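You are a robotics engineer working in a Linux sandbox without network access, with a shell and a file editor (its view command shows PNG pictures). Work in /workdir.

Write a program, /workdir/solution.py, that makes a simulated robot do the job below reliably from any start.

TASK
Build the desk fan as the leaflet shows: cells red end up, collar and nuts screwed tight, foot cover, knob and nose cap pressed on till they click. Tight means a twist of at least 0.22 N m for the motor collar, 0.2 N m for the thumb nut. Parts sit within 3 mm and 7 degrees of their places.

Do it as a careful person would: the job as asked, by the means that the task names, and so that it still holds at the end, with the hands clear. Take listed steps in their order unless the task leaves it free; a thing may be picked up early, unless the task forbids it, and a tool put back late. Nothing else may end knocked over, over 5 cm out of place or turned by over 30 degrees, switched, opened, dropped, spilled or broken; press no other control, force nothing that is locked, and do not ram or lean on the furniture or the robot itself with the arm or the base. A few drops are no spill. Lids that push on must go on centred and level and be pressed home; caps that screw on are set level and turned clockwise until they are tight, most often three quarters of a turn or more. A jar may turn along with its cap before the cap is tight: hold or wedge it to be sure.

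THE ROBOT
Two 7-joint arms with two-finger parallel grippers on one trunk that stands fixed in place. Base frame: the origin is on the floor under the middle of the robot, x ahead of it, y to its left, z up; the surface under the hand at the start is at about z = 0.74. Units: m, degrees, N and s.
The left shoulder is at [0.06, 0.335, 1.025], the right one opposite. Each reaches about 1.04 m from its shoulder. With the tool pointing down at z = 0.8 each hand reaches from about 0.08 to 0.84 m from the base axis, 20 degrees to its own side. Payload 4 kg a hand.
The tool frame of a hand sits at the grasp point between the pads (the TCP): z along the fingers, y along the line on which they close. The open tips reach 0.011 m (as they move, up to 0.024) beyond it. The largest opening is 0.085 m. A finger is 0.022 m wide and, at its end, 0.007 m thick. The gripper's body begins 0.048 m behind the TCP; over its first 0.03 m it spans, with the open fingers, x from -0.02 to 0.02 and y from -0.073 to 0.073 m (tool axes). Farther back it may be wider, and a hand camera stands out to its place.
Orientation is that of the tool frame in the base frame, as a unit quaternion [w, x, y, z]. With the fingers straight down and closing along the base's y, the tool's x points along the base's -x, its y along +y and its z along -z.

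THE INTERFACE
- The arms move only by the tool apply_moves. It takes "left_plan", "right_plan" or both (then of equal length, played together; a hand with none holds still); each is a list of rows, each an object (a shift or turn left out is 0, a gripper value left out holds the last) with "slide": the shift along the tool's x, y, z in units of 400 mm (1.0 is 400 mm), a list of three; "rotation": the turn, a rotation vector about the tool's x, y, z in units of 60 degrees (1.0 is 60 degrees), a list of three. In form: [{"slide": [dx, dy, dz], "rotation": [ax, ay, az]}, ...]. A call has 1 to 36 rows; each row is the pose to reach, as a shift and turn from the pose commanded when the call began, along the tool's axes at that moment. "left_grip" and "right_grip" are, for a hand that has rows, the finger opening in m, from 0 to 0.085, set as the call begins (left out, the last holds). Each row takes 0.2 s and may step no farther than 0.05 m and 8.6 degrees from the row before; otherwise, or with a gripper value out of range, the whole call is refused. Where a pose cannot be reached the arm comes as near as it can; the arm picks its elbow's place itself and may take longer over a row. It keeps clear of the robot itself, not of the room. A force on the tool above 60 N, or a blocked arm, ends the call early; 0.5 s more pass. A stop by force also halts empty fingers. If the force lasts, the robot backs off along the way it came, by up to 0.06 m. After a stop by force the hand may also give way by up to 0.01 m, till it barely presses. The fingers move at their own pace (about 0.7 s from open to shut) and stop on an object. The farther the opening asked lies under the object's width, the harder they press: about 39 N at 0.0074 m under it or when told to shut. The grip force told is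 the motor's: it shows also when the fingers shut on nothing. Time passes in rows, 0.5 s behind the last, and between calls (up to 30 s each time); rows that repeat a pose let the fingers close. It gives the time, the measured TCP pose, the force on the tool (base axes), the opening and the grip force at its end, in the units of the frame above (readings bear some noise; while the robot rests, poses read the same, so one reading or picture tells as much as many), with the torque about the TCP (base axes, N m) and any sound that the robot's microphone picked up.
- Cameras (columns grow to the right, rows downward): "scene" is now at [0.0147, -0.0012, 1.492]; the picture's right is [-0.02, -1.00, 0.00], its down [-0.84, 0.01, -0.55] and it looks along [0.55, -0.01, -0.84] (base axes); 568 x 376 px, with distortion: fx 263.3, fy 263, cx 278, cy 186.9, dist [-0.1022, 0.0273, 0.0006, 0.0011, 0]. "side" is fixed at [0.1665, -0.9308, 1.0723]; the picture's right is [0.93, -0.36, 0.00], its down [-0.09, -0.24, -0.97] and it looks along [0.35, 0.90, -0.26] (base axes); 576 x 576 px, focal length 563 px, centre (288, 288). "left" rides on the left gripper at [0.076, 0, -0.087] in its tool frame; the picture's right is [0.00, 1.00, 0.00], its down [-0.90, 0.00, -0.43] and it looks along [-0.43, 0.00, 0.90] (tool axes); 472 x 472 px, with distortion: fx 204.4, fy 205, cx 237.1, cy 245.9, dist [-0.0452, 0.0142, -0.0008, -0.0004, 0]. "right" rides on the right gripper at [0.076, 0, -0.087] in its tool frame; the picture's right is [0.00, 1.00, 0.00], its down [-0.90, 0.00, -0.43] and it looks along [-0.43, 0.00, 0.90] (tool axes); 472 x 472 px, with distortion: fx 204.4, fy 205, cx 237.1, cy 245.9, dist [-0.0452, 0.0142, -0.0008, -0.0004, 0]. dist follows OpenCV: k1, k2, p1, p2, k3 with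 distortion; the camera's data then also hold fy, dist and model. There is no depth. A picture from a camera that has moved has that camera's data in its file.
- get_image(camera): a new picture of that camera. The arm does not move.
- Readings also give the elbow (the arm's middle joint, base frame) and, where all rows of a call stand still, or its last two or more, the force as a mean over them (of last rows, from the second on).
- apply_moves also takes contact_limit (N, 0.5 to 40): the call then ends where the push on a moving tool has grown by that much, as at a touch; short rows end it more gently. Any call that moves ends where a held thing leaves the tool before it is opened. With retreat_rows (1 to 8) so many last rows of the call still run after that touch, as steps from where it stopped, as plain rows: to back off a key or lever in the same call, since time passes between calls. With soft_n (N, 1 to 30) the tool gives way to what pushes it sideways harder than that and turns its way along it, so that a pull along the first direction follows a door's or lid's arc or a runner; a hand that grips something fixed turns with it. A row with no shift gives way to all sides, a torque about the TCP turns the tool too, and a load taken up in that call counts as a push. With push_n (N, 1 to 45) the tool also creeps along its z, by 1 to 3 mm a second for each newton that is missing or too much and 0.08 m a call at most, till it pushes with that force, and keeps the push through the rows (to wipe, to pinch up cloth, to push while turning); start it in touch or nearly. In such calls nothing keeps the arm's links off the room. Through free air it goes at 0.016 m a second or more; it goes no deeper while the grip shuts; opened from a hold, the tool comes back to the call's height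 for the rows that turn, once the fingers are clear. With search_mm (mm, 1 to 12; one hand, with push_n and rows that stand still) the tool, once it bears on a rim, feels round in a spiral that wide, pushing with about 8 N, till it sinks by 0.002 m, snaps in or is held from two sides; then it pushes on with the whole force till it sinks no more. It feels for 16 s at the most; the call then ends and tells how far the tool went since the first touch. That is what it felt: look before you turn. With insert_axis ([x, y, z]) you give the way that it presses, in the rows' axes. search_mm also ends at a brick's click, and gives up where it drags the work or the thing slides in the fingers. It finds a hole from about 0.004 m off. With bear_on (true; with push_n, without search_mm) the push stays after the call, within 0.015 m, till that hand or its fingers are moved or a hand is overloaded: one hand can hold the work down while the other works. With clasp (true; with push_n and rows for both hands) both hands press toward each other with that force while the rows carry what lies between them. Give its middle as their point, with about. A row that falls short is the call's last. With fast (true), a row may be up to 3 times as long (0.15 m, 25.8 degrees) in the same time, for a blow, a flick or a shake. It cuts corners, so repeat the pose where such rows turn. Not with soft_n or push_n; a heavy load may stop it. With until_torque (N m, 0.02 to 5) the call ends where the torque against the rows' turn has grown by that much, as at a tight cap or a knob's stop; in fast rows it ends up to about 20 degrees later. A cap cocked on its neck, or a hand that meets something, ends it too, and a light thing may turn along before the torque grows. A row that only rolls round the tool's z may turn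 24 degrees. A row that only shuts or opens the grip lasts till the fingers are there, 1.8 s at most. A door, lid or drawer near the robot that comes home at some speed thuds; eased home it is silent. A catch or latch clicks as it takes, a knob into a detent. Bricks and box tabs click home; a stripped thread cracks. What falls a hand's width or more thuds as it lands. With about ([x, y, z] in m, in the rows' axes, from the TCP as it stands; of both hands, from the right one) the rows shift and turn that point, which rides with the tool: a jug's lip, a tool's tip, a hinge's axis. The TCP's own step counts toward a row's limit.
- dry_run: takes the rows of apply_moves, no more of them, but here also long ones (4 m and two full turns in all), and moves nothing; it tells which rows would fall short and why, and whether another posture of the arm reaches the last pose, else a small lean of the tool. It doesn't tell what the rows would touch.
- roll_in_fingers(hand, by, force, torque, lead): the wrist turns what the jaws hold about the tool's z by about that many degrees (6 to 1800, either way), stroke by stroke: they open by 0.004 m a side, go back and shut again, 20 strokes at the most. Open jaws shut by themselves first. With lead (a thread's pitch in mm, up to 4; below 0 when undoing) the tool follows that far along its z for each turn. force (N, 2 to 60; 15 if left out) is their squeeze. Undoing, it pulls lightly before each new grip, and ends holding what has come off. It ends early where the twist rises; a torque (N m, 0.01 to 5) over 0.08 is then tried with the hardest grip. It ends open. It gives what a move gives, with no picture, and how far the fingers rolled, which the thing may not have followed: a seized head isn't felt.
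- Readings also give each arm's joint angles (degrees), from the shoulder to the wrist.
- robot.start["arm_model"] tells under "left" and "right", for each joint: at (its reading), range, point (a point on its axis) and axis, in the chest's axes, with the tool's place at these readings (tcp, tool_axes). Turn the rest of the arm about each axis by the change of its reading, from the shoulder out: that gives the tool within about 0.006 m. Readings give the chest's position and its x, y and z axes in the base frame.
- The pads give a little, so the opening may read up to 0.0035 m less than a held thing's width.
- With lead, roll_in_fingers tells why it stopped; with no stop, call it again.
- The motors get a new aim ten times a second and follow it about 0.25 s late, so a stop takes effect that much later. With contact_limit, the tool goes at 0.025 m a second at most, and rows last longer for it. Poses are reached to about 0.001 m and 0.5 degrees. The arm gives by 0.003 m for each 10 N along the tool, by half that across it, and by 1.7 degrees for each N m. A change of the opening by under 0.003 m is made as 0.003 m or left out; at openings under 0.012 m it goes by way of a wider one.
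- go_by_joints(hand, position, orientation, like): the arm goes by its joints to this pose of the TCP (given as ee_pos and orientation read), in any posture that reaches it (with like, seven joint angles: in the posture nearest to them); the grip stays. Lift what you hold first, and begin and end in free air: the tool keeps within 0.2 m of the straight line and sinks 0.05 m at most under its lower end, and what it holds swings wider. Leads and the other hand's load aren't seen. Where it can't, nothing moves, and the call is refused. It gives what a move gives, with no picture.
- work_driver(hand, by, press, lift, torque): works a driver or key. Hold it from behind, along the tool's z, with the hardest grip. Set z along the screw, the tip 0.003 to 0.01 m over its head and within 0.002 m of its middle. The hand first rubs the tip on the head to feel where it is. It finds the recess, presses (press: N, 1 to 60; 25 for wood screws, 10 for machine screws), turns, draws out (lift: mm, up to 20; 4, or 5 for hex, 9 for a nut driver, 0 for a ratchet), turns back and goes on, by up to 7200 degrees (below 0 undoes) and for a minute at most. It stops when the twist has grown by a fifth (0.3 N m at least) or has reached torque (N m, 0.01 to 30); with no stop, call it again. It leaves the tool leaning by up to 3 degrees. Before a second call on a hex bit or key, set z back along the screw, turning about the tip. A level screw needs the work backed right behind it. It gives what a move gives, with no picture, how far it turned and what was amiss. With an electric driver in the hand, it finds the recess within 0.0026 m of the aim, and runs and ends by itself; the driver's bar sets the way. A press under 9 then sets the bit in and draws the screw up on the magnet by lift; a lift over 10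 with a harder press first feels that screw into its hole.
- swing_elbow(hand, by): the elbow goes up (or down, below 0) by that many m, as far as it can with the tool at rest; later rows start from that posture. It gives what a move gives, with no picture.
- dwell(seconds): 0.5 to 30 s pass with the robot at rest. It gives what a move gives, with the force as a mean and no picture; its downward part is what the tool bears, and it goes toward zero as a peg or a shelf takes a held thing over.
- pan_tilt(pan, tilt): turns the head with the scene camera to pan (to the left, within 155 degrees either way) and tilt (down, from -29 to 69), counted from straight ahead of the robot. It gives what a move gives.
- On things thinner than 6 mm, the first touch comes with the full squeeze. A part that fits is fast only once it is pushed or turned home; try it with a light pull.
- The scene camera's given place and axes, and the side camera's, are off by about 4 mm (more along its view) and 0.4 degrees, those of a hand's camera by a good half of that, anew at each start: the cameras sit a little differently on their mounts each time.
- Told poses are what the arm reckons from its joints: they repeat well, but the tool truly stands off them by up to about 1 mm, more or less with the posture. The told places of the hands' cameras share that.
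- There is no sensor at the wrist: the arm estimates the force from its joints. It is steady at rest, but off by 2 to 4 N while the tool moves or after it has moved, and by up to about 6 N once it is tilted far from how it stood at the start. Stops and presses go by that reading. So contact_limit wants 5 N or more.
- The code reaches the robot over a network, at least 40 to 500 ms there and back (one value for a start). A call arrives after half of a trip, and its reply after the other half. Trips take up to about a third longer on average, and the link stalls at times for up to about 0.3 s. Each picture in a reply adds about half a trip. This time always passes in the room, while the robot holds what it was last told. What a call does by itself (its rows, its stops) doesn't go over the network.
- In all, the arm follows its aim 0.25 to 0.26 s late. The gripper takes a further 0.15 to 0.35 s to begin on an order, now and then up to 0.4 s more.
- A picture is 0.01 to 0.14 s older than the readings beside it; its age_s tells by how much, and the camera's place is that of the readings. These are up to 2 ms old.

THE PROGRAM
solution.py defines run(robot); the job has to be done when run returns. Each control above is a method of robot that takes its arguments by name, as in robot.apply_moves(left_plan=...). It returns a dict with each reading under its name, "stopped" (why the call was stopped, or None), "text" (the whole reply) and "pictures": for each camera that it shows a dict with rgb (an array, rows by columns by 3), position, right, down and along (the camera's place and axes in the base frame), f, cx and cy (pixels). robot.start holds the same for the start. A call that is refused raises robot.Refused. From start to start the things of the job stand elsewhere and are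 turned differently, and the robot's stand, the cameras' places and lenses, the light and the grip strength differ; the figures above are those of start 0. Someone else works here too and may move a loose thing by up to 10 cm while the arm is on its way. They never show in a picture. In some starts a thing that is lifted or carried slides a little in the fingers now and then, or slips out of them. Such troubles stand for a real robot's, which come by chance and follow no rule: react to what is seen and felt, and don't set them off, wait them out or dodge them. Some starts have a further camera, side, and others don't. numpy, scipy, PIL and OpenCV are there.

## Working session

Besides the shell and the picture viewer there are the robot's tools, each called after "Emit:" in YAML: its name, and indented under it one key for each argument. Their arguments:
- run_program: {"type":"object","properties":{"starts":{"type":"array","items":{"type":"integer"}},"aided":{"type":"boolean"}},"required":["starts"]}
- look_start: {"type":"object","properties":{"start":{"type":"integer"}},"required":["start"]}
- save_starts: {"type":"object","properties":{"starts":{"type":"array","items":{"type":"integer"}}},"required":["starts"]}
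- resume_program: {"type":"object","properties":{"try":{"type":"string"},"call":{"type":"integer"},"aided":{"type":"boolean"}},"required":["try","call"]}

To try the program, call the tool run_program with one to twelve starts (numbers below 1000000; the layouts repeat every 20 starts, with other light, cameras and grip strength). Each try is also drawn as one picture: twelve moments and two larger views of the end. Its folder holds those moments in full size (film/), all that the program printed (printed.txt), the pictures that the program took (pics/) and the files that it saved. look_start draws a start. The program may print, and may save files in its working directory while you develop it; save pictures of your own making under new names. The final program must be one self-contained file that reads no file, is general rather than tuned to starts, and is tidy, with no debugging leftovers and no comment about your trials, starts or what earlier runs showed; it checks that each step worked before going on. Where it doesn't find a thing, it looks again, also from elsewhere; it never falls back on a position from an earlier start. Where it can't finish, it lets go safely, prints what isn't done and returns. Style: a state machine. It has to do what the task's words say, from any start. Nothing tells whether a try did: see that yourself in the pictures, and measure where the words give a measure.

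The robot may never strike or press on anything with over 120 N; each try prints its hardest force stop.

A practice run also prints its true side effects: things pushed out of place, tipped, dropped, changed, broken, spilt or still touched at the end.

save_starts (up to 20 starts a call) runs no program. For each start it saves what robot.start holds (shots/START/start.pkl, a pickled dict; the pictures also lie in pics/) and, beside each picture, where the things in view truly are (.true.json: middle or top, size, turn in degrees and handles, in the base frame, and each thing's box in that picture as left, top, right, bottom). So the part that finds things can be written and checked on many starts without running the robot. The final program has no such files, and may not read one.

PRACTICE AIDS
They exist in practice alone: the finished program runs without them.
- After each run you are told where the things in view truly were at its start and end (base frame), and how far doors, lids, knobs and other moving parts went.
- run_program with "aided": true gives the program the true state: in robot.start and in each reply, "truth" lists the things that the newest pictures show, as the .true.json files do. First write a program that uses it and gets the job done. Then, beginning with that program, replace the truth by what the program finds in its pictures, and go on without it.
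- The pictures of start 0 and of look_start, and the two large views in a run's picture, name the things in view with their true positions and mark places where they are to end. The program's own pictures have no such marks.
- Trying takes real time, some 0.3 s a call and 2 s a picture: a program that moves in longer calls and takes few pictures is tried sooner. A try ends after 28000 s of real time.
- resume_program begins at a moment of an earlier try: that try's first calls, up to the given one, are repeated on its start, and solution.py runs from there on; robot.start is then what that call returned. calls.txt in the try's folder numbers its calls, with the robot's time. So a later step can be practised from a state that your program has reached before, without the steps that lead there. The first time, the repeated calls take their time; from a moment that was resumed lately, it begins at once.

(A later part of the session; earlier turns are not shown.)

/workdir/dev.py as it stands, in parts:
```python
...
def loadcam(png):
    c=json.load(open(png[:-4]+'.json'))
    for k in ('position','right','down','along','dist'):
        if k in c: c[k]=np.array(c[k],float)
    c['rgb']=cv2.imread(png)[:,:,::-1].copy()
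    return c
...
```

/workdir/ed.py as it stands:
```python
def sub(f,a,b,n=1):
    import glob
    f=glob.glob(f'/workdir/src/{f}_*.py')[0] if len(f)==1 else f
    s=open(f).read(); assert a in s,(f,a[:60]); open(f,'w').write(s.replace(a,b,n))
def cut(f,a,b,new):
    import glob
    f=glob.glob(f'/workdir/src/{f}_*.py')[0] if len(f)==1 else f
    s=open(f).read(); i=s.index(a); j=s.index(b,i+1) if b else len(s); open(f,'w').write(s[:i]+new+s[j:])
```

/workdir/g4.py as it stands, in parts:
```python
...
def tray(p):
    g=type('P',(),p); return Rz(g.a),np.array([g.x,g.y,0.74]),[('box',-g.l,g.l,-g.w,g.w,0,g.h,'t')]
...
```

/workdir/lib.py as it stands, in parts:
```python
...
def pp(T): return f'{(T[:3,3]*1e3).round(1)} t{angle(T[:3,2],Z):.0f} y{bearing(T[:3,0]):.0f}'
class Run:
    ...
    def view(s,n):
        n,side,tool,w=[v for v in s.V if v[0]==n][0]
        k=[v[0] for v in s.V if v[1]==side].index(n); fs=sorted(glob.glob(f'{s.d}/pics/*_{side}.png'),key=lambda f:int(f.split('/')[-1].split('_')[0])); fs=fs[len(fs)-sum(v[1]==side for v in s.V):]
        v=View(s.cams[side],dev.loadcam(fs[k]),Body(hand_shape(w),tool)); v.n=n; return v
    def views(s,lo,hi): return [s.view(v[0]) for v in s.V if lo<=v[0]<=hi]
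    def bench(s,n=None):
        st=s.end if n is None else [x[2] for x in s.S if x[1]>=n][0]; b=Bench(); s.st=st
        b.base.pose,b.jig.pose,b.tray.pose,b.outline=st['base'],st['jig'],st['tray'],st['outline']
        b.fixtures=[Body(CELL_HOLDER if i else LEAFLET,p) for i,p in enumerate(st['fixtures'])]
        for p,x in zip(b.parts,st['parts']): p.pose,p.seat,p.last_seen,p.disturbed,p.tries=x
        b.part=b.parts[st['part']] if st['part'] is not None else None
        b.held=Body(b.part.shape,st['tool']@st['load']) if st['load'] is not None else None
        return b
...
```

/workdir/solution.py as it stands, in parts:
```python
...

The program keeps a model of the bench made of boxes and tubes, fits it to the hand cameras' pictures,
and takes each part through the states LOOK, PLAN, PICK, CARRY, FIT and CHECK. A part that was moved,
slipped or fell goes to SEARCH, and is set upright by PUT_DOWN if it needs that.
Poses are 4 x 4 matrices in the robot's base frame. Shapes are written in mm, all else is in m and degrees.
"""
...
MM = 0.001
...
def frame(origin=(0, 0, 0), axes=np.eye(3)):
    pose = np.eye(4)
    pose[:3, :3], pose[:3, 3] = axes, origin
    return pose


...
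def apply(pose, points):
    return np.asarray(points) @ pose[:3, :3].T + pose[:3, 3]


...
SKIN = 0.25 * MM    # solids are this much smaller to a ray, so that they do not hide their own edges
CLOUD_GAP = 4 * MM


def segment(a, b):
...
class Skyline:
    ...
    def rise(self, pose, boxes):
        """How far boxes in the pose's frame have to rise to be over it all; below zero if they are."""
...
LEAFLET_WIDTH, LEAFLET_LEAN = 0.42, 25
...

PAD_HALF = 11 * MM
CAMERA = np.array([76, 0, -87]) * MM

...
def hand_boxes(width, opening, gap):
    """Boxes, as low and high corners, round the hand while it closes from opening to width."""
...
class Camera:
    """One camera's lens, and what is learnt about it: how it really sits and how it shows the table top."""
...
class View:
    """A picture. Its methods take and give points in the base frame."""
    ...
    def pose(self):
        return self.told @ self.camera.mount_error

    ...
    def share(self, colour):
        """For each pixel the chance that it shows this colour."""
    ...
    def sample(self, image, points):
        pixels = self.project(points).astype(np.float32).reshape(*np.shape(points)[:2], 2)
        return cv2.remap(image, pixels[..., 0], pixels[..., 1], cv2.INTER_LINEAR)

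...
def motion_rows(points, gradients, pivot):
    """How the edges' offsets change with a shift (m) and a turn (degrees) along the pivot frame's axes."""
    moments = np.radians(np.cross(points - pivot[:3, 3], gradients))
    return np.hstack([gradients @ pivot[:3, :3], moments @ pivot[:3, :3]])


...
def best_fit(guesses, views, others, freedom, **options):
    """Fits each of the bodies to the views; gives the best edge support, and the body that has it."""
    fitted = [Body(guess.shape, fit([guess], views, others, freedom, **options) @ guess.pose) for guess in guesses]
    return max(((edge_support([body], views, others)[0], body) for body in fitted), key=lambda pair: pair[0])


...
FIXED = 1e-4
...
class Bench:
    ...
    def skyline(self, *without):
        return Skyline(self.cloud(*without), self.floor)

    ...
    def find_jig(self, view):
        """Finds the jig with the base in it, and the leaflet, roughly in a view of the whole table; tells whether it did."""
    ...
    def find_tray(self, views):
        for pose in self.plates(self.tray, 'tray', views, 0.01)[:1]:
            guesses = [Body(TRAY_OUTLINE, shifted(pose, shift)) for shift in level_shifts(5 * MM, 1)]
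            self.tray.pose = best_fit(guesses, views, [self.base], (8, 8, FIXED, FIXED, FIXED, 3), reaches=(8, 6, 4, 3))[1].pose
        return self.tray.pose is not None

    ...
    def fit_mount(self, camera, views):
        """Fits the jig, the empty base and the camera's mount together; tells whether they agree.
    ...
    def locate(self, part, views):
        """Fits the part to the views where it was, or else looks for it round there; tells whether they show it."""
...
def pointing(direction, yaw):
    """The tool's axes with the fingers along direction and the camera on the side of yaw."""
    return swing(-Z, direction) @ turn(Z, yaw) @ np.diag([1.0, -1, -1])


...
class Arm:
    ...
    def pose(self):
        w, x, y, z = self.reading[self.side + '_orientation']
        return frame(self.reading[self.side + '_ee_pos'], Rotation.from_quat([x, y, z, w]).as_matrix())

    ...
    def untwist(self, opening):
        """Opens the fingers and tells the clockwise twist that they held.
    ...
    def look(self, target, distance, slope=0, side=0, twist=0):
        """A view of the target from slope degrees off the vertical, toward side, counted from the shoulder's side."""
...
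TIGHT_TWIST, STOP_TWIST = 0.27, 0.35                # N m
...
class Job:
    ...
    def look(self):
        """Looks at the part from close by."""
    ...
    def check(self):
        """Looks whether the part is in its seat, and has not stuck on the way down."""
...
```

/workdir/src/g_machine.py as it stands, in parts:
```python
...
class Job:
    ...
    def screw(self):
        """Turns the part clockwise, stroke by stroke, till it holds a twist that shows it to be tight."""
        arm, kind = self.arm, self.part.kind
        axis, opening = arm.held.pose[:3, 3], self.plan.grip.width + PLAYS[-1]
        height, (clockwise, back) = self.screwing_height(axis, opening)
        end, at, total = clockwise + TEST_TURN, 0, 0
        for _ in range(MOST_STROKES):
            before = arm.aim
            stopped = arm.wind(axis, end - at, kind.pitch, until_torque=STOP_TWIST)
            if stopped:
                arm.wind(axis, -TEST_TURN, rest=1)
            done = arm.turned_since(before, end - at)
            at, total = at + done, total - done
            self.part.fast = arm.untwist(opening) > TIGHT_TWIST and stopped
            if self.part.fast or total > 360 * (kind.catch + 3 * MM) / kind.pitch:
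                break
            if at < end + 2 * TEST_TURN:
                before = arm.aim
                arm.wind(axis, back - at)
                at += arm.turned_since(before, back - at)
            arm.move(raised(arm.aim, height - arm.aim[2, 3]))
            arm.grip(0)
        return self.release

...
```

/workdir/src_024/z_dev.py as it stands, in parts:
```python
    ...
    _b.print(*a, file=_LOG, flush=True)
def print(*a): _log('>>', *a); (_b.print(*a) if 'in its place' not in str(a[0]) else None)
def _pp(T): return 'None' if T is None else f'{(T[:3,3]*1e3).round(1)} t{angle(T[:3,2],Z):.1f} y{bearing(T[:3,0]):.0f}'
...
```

```bash
cd /workdir; cat src/c_vision.py; cat src/[a-g]_*.py > /tmp/final.py; python - <<'E'
import ast,re,collections
s=open('/tmp/final.py').read(); t=ast.parse(s)
names=set()
for n in ast.walk(t):
    if isinstance(n,(ast.FunctionDef,ast.ClassDef)): names.add(n.name)
    if isinstance(n,ast.Name) and isinstance(n.ctx,ast.Store): names.add(n.id)
    if isinstance(n,ast.Attribute) and isinstance(n.ctx,ast.Store): names.add(n.attr)
    if isinstance(n,ast.arg): names.add(n.arg)
    if isinstance(n,ast.alias): names.add(n.asname or n.name)
c=collections.Counter(re.findall(r'\w+',s))
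print([n for n in names if c[n]<2]); print(max(map(len,s.split('\n'))), sum(len(l)>125 for l in s.split('\n')))
E
python -m pyflakes /tmp/final.py 2>&1 | head -5
```

```text
# ---------------------------------------------------------------- pictures

# For each colour the mean and the spread of log(red/green), log(blue/green) and log(brightness),
# all counted from the table top's.
COLOURS = {
    'table': [((0, 0, -0.1), (0.028, 0.03, 0.3))],
    'tray': [((0.135, -0.155, 0.15), (0.03, 0.04, 0.4))],
    'dark': [((0.08, 0.01, -0.6), (0.035, 0.055, 0.24)), ((0.08, -0.04, -1.1), (0.07, 0.1, 0.35)),
             ((-0.3, -0.35, -0.65), (0.1, 0.1, 0.35))],
    'grey': [((0.08, 0.03, -0.1), (0.032, 0.04, 0.13))],
    'white': [((0.06, 0.04, 0.55), (0.04, 0.045, 0.25))],
    'teal': [((-0.32, -0.08, 0), (0.1, 0.05, 0.6))],
    'orange': [((0.68, -0.5, -0.1), (0.16, 0.14, 0.5))],
    'red': [((0.68, 0, -0.2), (0.2, 0.11, 0.45))],
    'blue': [((-0.35, 0.42, -0.5), (0.12, 0.12, 0.45))],
    'brass': [((0.28, -0.68, -0.2), (0.09, 0.2, 0.6))],
}
OTHER_COLOUR = 2.0


def tones(rgb):
    smooth = cv2.GaussianBlur(rgb, (0, 0), 0.8) + 4
    red, green, blue = np.log(smooth).transpose(2, 0, 1)
    return np.dstack([red - green, blue - green, np.log(smooth.mean(axis=2))])


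def likelihoods(tone):
    return {name: sum(np.exp(-0.5 * np.sum(((tone - np.float32(mean)) / np.float32(spread)) ** 2, axis=-1))
                      / np.float32(np.prod(spread)) for mean, spread in modes)
            for name, modes in COLOURS.items()}


class Camera:
    """One camera's lens, and what is learnt about it: how it really sits and how it shows the table top."""

    def __init__(self, picture):
        self.matrix = np.array([[picture['f'], 0, picture['cx']], [0, picture.get('fy', picture['f']), picture['cy']], [0, 0, 1]])
        self.distortion = np.array(picture.get('dist', np.zeros(5)), float)
        self.height, self.width = picture['rgb'].shape[:2]
        pixels = np.stack(np.meshgrid(np.arange(self.width), np.arange(self.height)), -1).astype(float)
        flat = cv2.undistortPointsIter(pixels.reshape(-1, 1, 2), self.matrix, self.distortion, None, None, (3, 20, 1e-6))
        self.rays = unit(np.dstack([flat.reshape(pixels.shape), np.ones(pixels.shape[:2])]))
        self.mount_error = np.eye(4)
        self.table_tone = None


class View:
    """A picture. Its methods take and give points in the base frame."""

    def __init__(self, camera, picture, fingers=None):
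        self.camera, self.fingers = camera, fingers
        self.rgb = picture['rgb'].astype(np.float32)
        u, _, v = np.linalg.svd(np.array([picture['right'], picture['down'], picture['along']]).T)
        self.told = frame(picture['position'], u @ v)
        self.tones = tones(self.rgb)
        self.shares = None

    @property
    def pose(self):
        return self.told @ self.camera.mount_error

    @property
    def eye(self):
        return self.pose[:3, 3]

    def project(self, points):
        local = apply(inverse(self.pose), np.reshape(points, (-1, 3)))
        x, y = np.clip(local[:, :2] / np.maximum(local[:, 2:], 1e-3), -2, 2).T
        k1, k2, p1, p2, k3 = self.camera.distortion
        r = x * x + y * y
        scale = 1 + r * (k1 + r * (k2 + r * k3))
        bent = np.column_stack([x * scale + 2 * p1 * x * y + p2 * (r + 2 * x * x),
                                y * scale + 2 * p2 * x * y + p1 * (r + 2 * y * y)])
        return bent * np.diag(self.camera.matrix)[:2] + self.camera.matrix[:2, 2]

    def rays(self, rows, columns):
        return self.camera.rays[rows, columns].reshape(-1, 3) @ self.pose[:3, :3].T

    def shows(self, points, bodies=(), slack=0.5 * MM):
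        """Which points lie in the picture with neither the fingers nor one of the bodies before them."""
        pixels, offsets = self.project(points), np.reshape(points, (-1, 3)) - self.eye
        inside = np.all((pixels > 6) & (pixels < [self.camera.width - 6, self.camera.height - 6]), axis=1)
        return inside & (first_hit(self.blockers(bodies), self.eye, unit(offsets)) > norm(offsets) - slack)

    def blockers(self, bodies):
        return [*bodies, self.fingers] if self.fingers else bodies

    def share(self, colour):
        """For each pixel the chance that it shows this colour."""
        if self.shares is None:
            likely = likelihoods(self.tones - self.camera.table_tone)
            total = sum(likely.values()) + OTHER_COLOUR
            self.shares = {name: value / total for name, value in likely.items()}
            dark, grey, white = (self.shares[name] for name in ('dark', 'grey', 'white'))
            self.shares.update(dark=dark + grey, white=white + grey, steel=dark + grey + white + 0.6 * self.shares['tray'])
        return self.shares[colour]

    def learn_table(self, middle):
        """Takes that tone round this point of the table as the table's which makes most sense of all the others."""
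        points = level_grid(middle[:2] - (0.2, 0.35), middle[:2] + (0.15, 0.35), middle[2], 6 * MM)
        seen = self.sample(self.tones, points).reshape(-1, 3)[self.shows(points)]
        tone = max(seen[::len(seen) // 150 + 1],
                   key=lambda tone: np.log(sum(likelihoods(seen - tone).values()) + OTHER_COLOUR).sum())
        for window in ((0.05, 0.05, 0.4), (0.04, 0.04, 0.3)):
            tone = np.median(seen[np.all(abs(seen - tone) < window, axis=1)], axis=0)
        self.camera.table_tone, self.shares = tone, None

    def sample(self, image, points):
        pixels = self.project(points).astype(np.float32).reshape(*np.shape(points)[:2], 2)
        return cv2.remap(image, pixels[..., 0], pixels[..., 1], cv2.INTER_LINEAR)

    def find_edges(self, pixels, normals, reach):
        """How far along each normal the nearest edge lies, in pixels, and how clear it is."""
        steps = np.arange(-reach - 2, reach + 2.01, 0.5)
        profiles = 0
        for aside in (-1, 0, 1):
            line = (pixels + aside * normals[:, ::-1] * (1, -1))[:, None] + steps[:, None] * normals[:, None]
            line = line.astype(np.float32)
            profiles = profiles + cv2.remap(self.rgb, line[..., 0], line[..., 1], cv2.INTER_CUBIC, None, cv2.BORDER_REPLICATE)
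        slope = norm(gaussian_filter1d(profiles / 3, 1.0, axis=1, order=1)) * 2
        peaks = (slope >= np.roll(slope, 1, axis=1)) & (slope > np.roll(slope, -1, axis=1)) & (abs(steps) <= reach)
        merit = peaks * slope * np.exp(-0.5 * (steps / (0.6 * reach)) ** 2)
        best, rows = np.clip(merit.argmax(axis=1), 1, len(steps) - 2), np.arange(len(pixels))
        before, top, after = (slope[rows, best + k] for k in (-1, 0, 1))
        offsets = steps[best] + 0.25 * np.clip((before - after) / np.minimum(before - 2 * top + after, -1e-6), -1, 1)
        return offsets, np.clip((top - 4) / 14, 0, 1) * peaks.any(axis=1)


# ---------------------------------------------------------------- fitting a shape's edges to pictures

EDGE_NOISE = 0.7    # pixels
EDGE_COUNT = 80     # more edge points of one picture tell no more than so many


def measure_edges(view, bodies, others, reach):
    """For the bodies' edge points that show: the point, the pixels it crosses per m, the offset and its weight."""
    points, tangents = [], []
    for body in bodies:
        eye = apply(inverse(body.pose), view.eye)
        lines = np.vstack([line for solid in body.shape.solids for line in solid.outline(eye)])
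        points.append(apply(body.pose, lines[:, :3]))
        tangents.append(lines[:, 3:] @ body.pose[:3, :3].T)
    points, tangents = np.vstack(points), np.vstack(tangents)
    shown = view.shows(points, [*bodies, *others])
    points, tangents = points[shown], tangents[shown]
    if not len(points):
        return points, points, np.zeros(0), np.zeros(0)
    pixels = view.project(points)
    slopes = np.stack([view.project(points + 1e-5 * axis) - pixels for axis in (X, Y, Z)], axis=2) / 1e-5
    normals = unit(np.einsum('nij,nj->ni', slopes, tangents))[:, ::-1] * (1, -1)
    offsets, clearness = view.find_edges(pixels, normals, reach)
    return points, np.einsum('ni,nij->nj', normals, slopes), offsets, clearness / (1 + (offsets / (0.25 * reach)) ** 2)


def motion_rows(points, gradients, pivot):
    """How the edges' offsets change with a shift (m) and a turn (degrees) along the pivot frame's axes."""
    moments = np.radians(np.cross(points - pivot[:3, 3], gradients))
    return np.hstack([gradients @ pivot[:3, :3], moments @ pivot[:3, :3]])


def motion(step):
    return frame(step[:3], turn(step[3:]))


def fit(bodies, views, others, freedom, reaches=(4, 3, 2, 2, 1.5), axes=np.eye(3), camera=None):
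    """The motion that lays the bodies' edges, moved as one, on those in the views.

    freedom says how far they may be off, in mm and degrees along axes. With camera its mount is fitted too.
    """
    pivot = frame(bodies[0].middle, axes)
    spread = np.concatenate([np.multiply(freedom, [MM] * 3 + [1] * 3), [3 * MM] * 3])
    total, moved = np.zeros(9), np.eye(4)
    for reach in reaches:
        weight, pull = np.diag(spread ** -2), -total / spread ** 2
        for view in views:
            now = [Body(body.shape, moved @ body.pose) for body in bodies]
            points, gradients, offsets, trust = measure_edges(view, now, others, reach)
            rows = np.hstack([motion_rows(points, gradients, pivot), -gradients @ view.told[:3, :3] * (view.camera is camera)])
            trust = trust * EDGE_COUNT / max(EDGE_COUNT, trust.sum()) / EDGE_NOISE ** 2
            weight += rows.T @ (rows * trust[:, None])
            pull += rows.T @ (trust * offsets)
        step = np.linalg.solve(weight, pull)
        total += step
        moved = pivot @ motion(total[:6]) @ inverse(pivot)
        if camera:
            camera.mount_error = camera.mount_error @ frame(step[6:])
    return moved


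def edge_support(bodies, views, others, reach=2.5):
    """The share of the bodies' edge points that have an edge under them, and how many points show."""
    trust = np.concatenate([measure_edges(view, bodies, others, reach)[3] for view in views])
    return (trust.mean() if len(trust) else 0.0), len(trust)


def best_fit(guesses, views, others, freedom, **options):
    """Fits each of the bodies to the views; gives the best edge support, and the body that has it."""
    fitted = [Body(guess.shape, fit([guess], views, others, freedom, **options) @ guess.pose) for guess in guesses]
    return max(((edge_support([body], views, others)[0], body) for body in fitted), key=lambda pair: pair[0])


def fit_swing(body, tool, pinch, view):
    """The best fit of a body that may have slid along the pads and swung about the point that they pinch."""
    lever = norm(apply(body.pose, body.shape.corners) - pinch).max()
    swings = spaced(-45, 45, min(9, np.degrees(3 * MM / lever)))
    guesses = [Body(body.shape, turned(shifted(body.pose, slide * MM * tool[:3, 2]), turn(tool[:3, 1], degrees), pinch))
               for slide in (0, 3, 6, 10, 14, 18) for degrees in swings]
    guesses.sort(key=lambda guess: -edge_support([guess], [view], [], 8)[0])
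    return best_fit(guesses[:10], [view], [], (2, 0.5, 3, 0.5, 6, 0.5), reaches=(7, 5, 4, 3, 2, 1.5), axes=tool[:3, :3])


# ---------------------------------------------------------------- matching a shape's colours to pictures

class Patch:
    """The pixels of a view round a point, on which a shape is tried in many poses."""

    def __init__(self, view, shape, point, radius, others):
        distance = norm(point - view.eye)
        corners = view.project(point + radius * np.array(list(itertools.product((-1, 1), repeat=3))))
        low = np.clip(corners.min(axis=0), 4, None).astype(int)
        high = np.clip(corners.max(axis=0), None, [view.camera.width - 4, view.camera.height - 4]).astype(int)
        high = np.maximum(high, low)
        stride = max(1, int(max(high - low) / 70))
        window = slice(low[1], high[1], stride), slice(low[0], high[0], stride)
        self.eye, self.rays, self.size = view.eye, view.rays(*window), view.rgb[window].shape[:2]
        self.shape, self.solids = shape, (*shape.solids, *shape.open_solids)
        self.shares = np.array([view.share(solid.colour)[window].ravel() if solid.colour else np.full(len(self.rays), np.nan)
                                for solid in self.solids])
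        self.blocked = first_hit(view.blockers(others), self.eye, self.rays)
        own = shape.marks[0].colour
        alike = [body for body in others if any(solid.colour == own for solid in body.shape.solids)]
        self.stray = self.shares[0] * (self.blocked > distance) * np.isinf(first_hit(alike, self.eye, self.rays))
        rim = max(1, round(min(0.4 * shape.radius, 0.012) / distance * view.camera.matrix[0, 0] / stride))
        self.rim = cv2.getStructuringElement(cv2.MORPH_ELLIPSE, (2 * rim + 1, 2 * rim + 1))
        self.stride = stride

    def tally(self, pose):
        """The pixels that have the colour which the pose gives them, and those that it covers or should cover."""
        if not len(self.rays):
            return np.zeros(2)
        hits = self.shape.hits(pose, self.eye, self.rays, self.solids)
        nearest = hits.min(axis=0)
        covered = np.isfinite(nearest)
        shown = np.flatnonzero(nearest < self.blocked)
        shares = self.shares[hits[:, shown].argmin(axis=0), shown]
        around = cv2.dilate(covered.reshape(self.size).astype(np.uint8), self.rim).ravel() > covered
        return np.array([np.nansum(shares), np.isfinite(shares).sum() + self.stray[around].sum()]) * self.stride ** 2


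def colour_match(patches, pose):
    right, counted = sum(patch.tally(pose) for patch in patches)
    return right / (counted + 12 * len(patches))


def climb(patches, pose, shape, freedom):
    """The pose nearby that matches the colours best, moved only in the ways that freedom leaves open."""
    best = colour_match(patches, pose)
    sizes = [min(0.3 * shape.radius, 0.008)] * 3 + [min(16, 0.5 / shape.radius)] * 3
    steps = np.diag(sizes)[np.array(freedom) > 1]
    for scale, step, sign in itertools.product((1, 1, 0.5, 0.5, 0.25), steps, (1, -1)):
        for _ in range(4):
            pivot = frame(apply(pose, shape.middle))
            tried = pivot @ motion(sign * scale * step) @ inverse(pivot) @ pose
            match = colour_match(patches, tried)
            if match < best + 0.002:
                break
            best, pose = match, tried
    return pose


def fit_slide(body, along, view, others):
    """How far the body has slid in that direction; 0 unless the view leaves no doubt."""
    patches = [Patch(view, body.shape, body.middle + 6 * MM * along, 1.3 * body.shape.radius + 0.014, others)]
    slides = np.arange(21) * MM
    guesses = [Body(body.shape, shifted(body.pose, slide * along)) for slide in slides]
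    merits = [colour_match(patches, guess.pose) * edge_support([guess], [view], [], 4)[0] for guess in guesses]
    return slides[np.argmax(merits)] * (max(merits) > max(0.12, 1.2 * merits[0], 1.05 * merits[1]))


def hole_shows(views, kind, pose):
    """From 1 if the views show the part's hole at the end where the pose puts it, to -1 if at the other end."""
    hole, votes = kind.hole, []
    rings = np.array([0.4, 2.6])[:, None, None] * hole.radius * MM * np.array([heading(a) for a in range(0, 360, 30)])
    for view, end in itertools.product(views, (0, 1)):
        points = apply(pose, rings + 2 * end * kind.shape.middle)
        if hole.least_slope <= angle(pose[:3, 2] * (2 * end - 1), view.eye - points[0, 0]) < 62 and view.shows(points).all():
            middle, around = np.median(view.sample(view.tones[..., 2].copy(), points), axis=1)
            votes.append(np.sign(around - middle - hole.contrast) * (1 if end == hole.end else -1))
    return np.mean(votes) if votes else 0


def top_view(views, colour, points, bodies=()):
    """For a grid of points the share of the colour in the views that show them, nan where none does."""
    total, count = np.zeros(points.shape[:2]), np.zeros(points.shape[:2])
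    alike = [body for body in bodies if any(solid.colour == colour for solid in body.shape.solids)]
    for view in views:
        shown = view.shows(points, bodies)
        shown &= np.isinf(first_hit(alike, view.eye, unit(points.reshape(-1, 3) - view.eye)))
        shown = shown.reshape(count.shape)
        total += shown * np.sqrt(view.sample(view.share(colour), points))
        count += shown
    return (total / np.where(count, count, np.nan)) ** 2


def blobs(mask, points, least=0.0, bridged=0.0):
    """The rectangles round a mask's blobs, the largest first; gaps are bridged and thin things left out."""
    mask = mask.astype(np.uint8)
    for operation, width in ((cv2.MORPH_CLOSE, bridged), (cv2.MORPH_OPEN, least)):
        size = round(width / norm(points[0, 1, :2] - points[0, 0, :2])) | 1
        mask = cv2.morphologyEx(mask, operation, cv2.getStructuringElement(cv2.MORPH_ELLIPSE, (size, size)))
    count, labels = cv2.connectedComponents(mask)
    found = [cv2.minAreaRect(points[labels == label][:, :2].astype(np.float32) / MM) for label in range(1, count)]
    found = [(np.array(middle) * MM, np.array(sides) * MM, yaw) for middle, sides, yaw in found]
    return sorted(found, key=lambda blob: -np.prod(blob[1]))


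def level_shifts(step, count):
    """Shifts by up to count steps along x and y, the least first."""
    steps = step * np.arange(-count, count + 1)
    return sorted(np.array(list(itertools.product(steps, steps, [0]))), key=norm)


def level_grid(low, high, height, gap):
    x, y = np.meshgrid(np.arange(low[0], high[0], gap), np.arange(low[1], high[1], gap))
    return np.dstack([x, y, np.full(x.shape, height)])
['run', 'PAD_HALF']
130 7
python3.13: No module named pyflakes
```

```bash
cd /workdir; python - <<'E'
exec(open('ed.py').read())
sub('b','PAD_HALF = 11 * MM\n','')
cut('a','The program keeps a model','Poses are 4 x 4','''The program keeps a model of the bench made of boxes and tubes, and fits it to the hand cameras' pictures.
A state machine takes each part through look, make_plan, pick, carry, insert, press or screw, and check.
A part that was moved or has fallen goes to search, and put_down sets it upright if it needs that.
''')
sub('g','''            self.part.fast = arm.untwist(opening) > TIGHT_TWIST and stopped
            if self.part.fast or total > 360 * (kind.catch + 3 * MM) / kind.pitch:
                break
''','''            twist = arm.untwist(opening)
            self.part.fast = stopped and twist > TIGHT_TWIST
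            if self.part.fast:
                print(f'The {kind.name} holds a twist of {twist:.2f} N m.')
            if self.part.fast or total > 360 * (kind.catch + 3 * MM) / kind.pitch:
                break
''')
sub('z',"'in its place' not in str(a[0])","'in its place' not in str(a[0]) and 'holds a' not in str(a[0])")
E
cat src/[a-g]_*.py > solution.py; python -c "import solution"; awk 'length>125' solution.py; grep -n -i -E "start [0-9]|trial|run [0-9]|debug|open\(" solution.py; rm -rf src_028; cp -r src src_028; cp solution.py final_028.py
```

```text
        corners = apply(pose, np.where(np.array(list(itertools.product((0, 1), repeat=3)))[:, None], boxes[:, 1], boxes[:, 0]))
        self.matrix = np.array([[picture['f'], 0, picture['cx']], [0, picture.get('fy', picture['f']), picture['cy']], [0, 0, 1]])
            profiles = profiles + cv2.remap(self.rgb, line[..., 0], line[..., 1], cv2.INTER_CUBIC, None, cv2.BORDER_REPLICATE)
            rows = np.hstack([motion_rows(points, gradients, pivot), -gradients @ view.told[:3, :3] * (view.camera is camera)])
            self.tray.pose = best_fit(guesses, views, [self.base], (8, 8, FIXED, FIXED, FIXED, 3), reaches=(8, 6, 4, 3))[1].pose
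        paper = cv2.blur(np.float32(paper & (view.sample(view.share('teal'), points) < 0.5)), (3, round(LEAFLET_WIDTH / gap)))
            views.append([arm.look(bench.base.pose[:3, 3] + (x, side * y, 0), 0.25) for x in (0.07, -0.13) for y in (0.22, 0.38)])
926:        trials = [(up, LYING_FLAT) for up in faces(kind)[:1 if upright else None]]
928:            trials += [(up, LEANING) for up in faces(kind) + slants(kind)]
930:        for up, freedom in trials:
```

```bash
cd /workdir; python - <<'E'
exec(open('ed.py').read())
sub('a','''        corners = apply(pose, np.where(np.array(list(itertools.product((0, 1), repeat=3)))[:, None], boxes[:, 1], boxes[:, 0]))
''','''        corners = apply(pose, np.where(CUBE[:, None], boxes[:, 1], boxes[:, 0]))
''')
sub('a','CLOUD_GAP = 4 * MM\n','CLOUD_GAP = 4 * MM\nCUBE = np.array(list(itertools.product((0, 1), repeat=3)))\n')
sub('c','radius * np.array(list(itertools.product((-1, 1), repeat=3)))','radius * (2 * CUBE - 1)')
sub('c','''        self.matrix = np.array([[picture['f'], 0, picture['cx']], [0, picture.get('fy', picture['f']), picture['cy']], [0, 0, 1]])
''','''        fx, fy = picture['f'], picture.get('fy', picture['f'])
        self.matrix = np.array([[fx, 0, picture['cx']], [0, fy, picture['cy']], [0, 0, 1]])
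''')
sub('c','''            line = line.astype(np.float32)
            profiles = profiles + cv2.remap(self.rgb, line[..., 0], line[..., 1], cv2.INTER_CUBIC, None, cv2.BORDER_REPLICATE)
''','''            columns, rows = line[..., 0].astype(np.float32), line[..., 1].astype(np.float32)
            profiles = profiles + cv2.remap(self.rgb, columns, rows, cv2.INTER_CUBIC, None, cv2.BORDER_REPLICATE)
''')
sub('c','''            rows = np.hstack([motion_rows(points, gradients, pivot), -gradients @ view.told[:3, :3] * (view.camera is camera)])
''','''            mount_rows = -gradients @ view.told[:3, :3] * (view.camera is camera)
            rows = np.hstack([motion_rows(points, gradients, pivot), mount_rows])
''')
sub('d','''            self.tray.pose = best_fit(guesses, views, [self.base], (8, 8, FIXED, FIXED, FIXED, 3), reaches=(8, 6, 4, 3))[1].pose
''','''            _, tray = best_fit(guesses, views, [self.base], (8, 8, FIXED, FIXED, FIXED, 3), reaches=(8, 6, 4, 3))
            self.tray.pose = tray.pose
''')
sub('d','''        paper = cv2.blur(np.float32(paper & (view.sample(view.share('teal'), points) < 0.5)), (3, round(LEAFLET_WIDTH / gap)))
''','''        paper &= view.sample(view.share('teal'), points) < 0.5
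        paper = cv2.blur(np.float32(paper), (3, round(LEAFLET_WIDTH / gap)))
''')
sub('g','''            views.append([arm.look(bench.base.pose[:3, 3] + (x, side * y, 0), 0.25) for x in (0.07, -0.13) for y in (0.22, 0.38)])
''','''            spots = [bench.base.pose[:3, 3] + (x, side * y, 0) for x in (0.07, -0.13) for y in (0.22, 0.38)]
            views.append([arm.look(spot, 0.25) for spot in spots])
''')
sub('d','trials','ways',3)
E
cat src/[a-g]_*.py > solution.py; python -c "import solution"; cat > /tmp/c.py <<'E'
exec(open('lib.py').read())
r=Run('027_start22'); b=r.bench(60); V=r.views(1,62); 
print(len(V), b.find_tray([v for v in V if v.camera is r.cams['right']][4:8]), pp(b.tray.pose), pp(r.st['tray']))
print(b.locate(b.parts[1],V[-6:]), pp(b.parts[1].pose), b.skyline().rise(frame((.5,-.1,.8),pointing(-Z,0)),hand_boxes(0,.05,.01)))
p=dev.loadcam(glob.glob(r.d+'/pics/*_scene.png')[0]); b2=Bench(); print(b2.find_jig(View(Camera(p),p)), pp(b2.fixtures[0].pose), pp(r.st['fixtures'][0]))
print(b.fit_mount(r.cams['left'],V[:4]), pp(b.base.pose))
E
python /tmp/c.py; rm -rf src_028; cp -r src src_028; cp solution.py final_028.py
```

```text
23 True [ 456.4 -357.8  740. ] t0 y-5 [ 456.4 -357.8  740. ] t0 y-5
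True [ 570.2 -263.7  744.4] t0 y-0 0.0271672694964206
True [696.2  29.8 740. ] t25 y-6 [696.2  32.8 740. ] t25 y-6
True [511.5 -90.9 740. ] t0 y0
```

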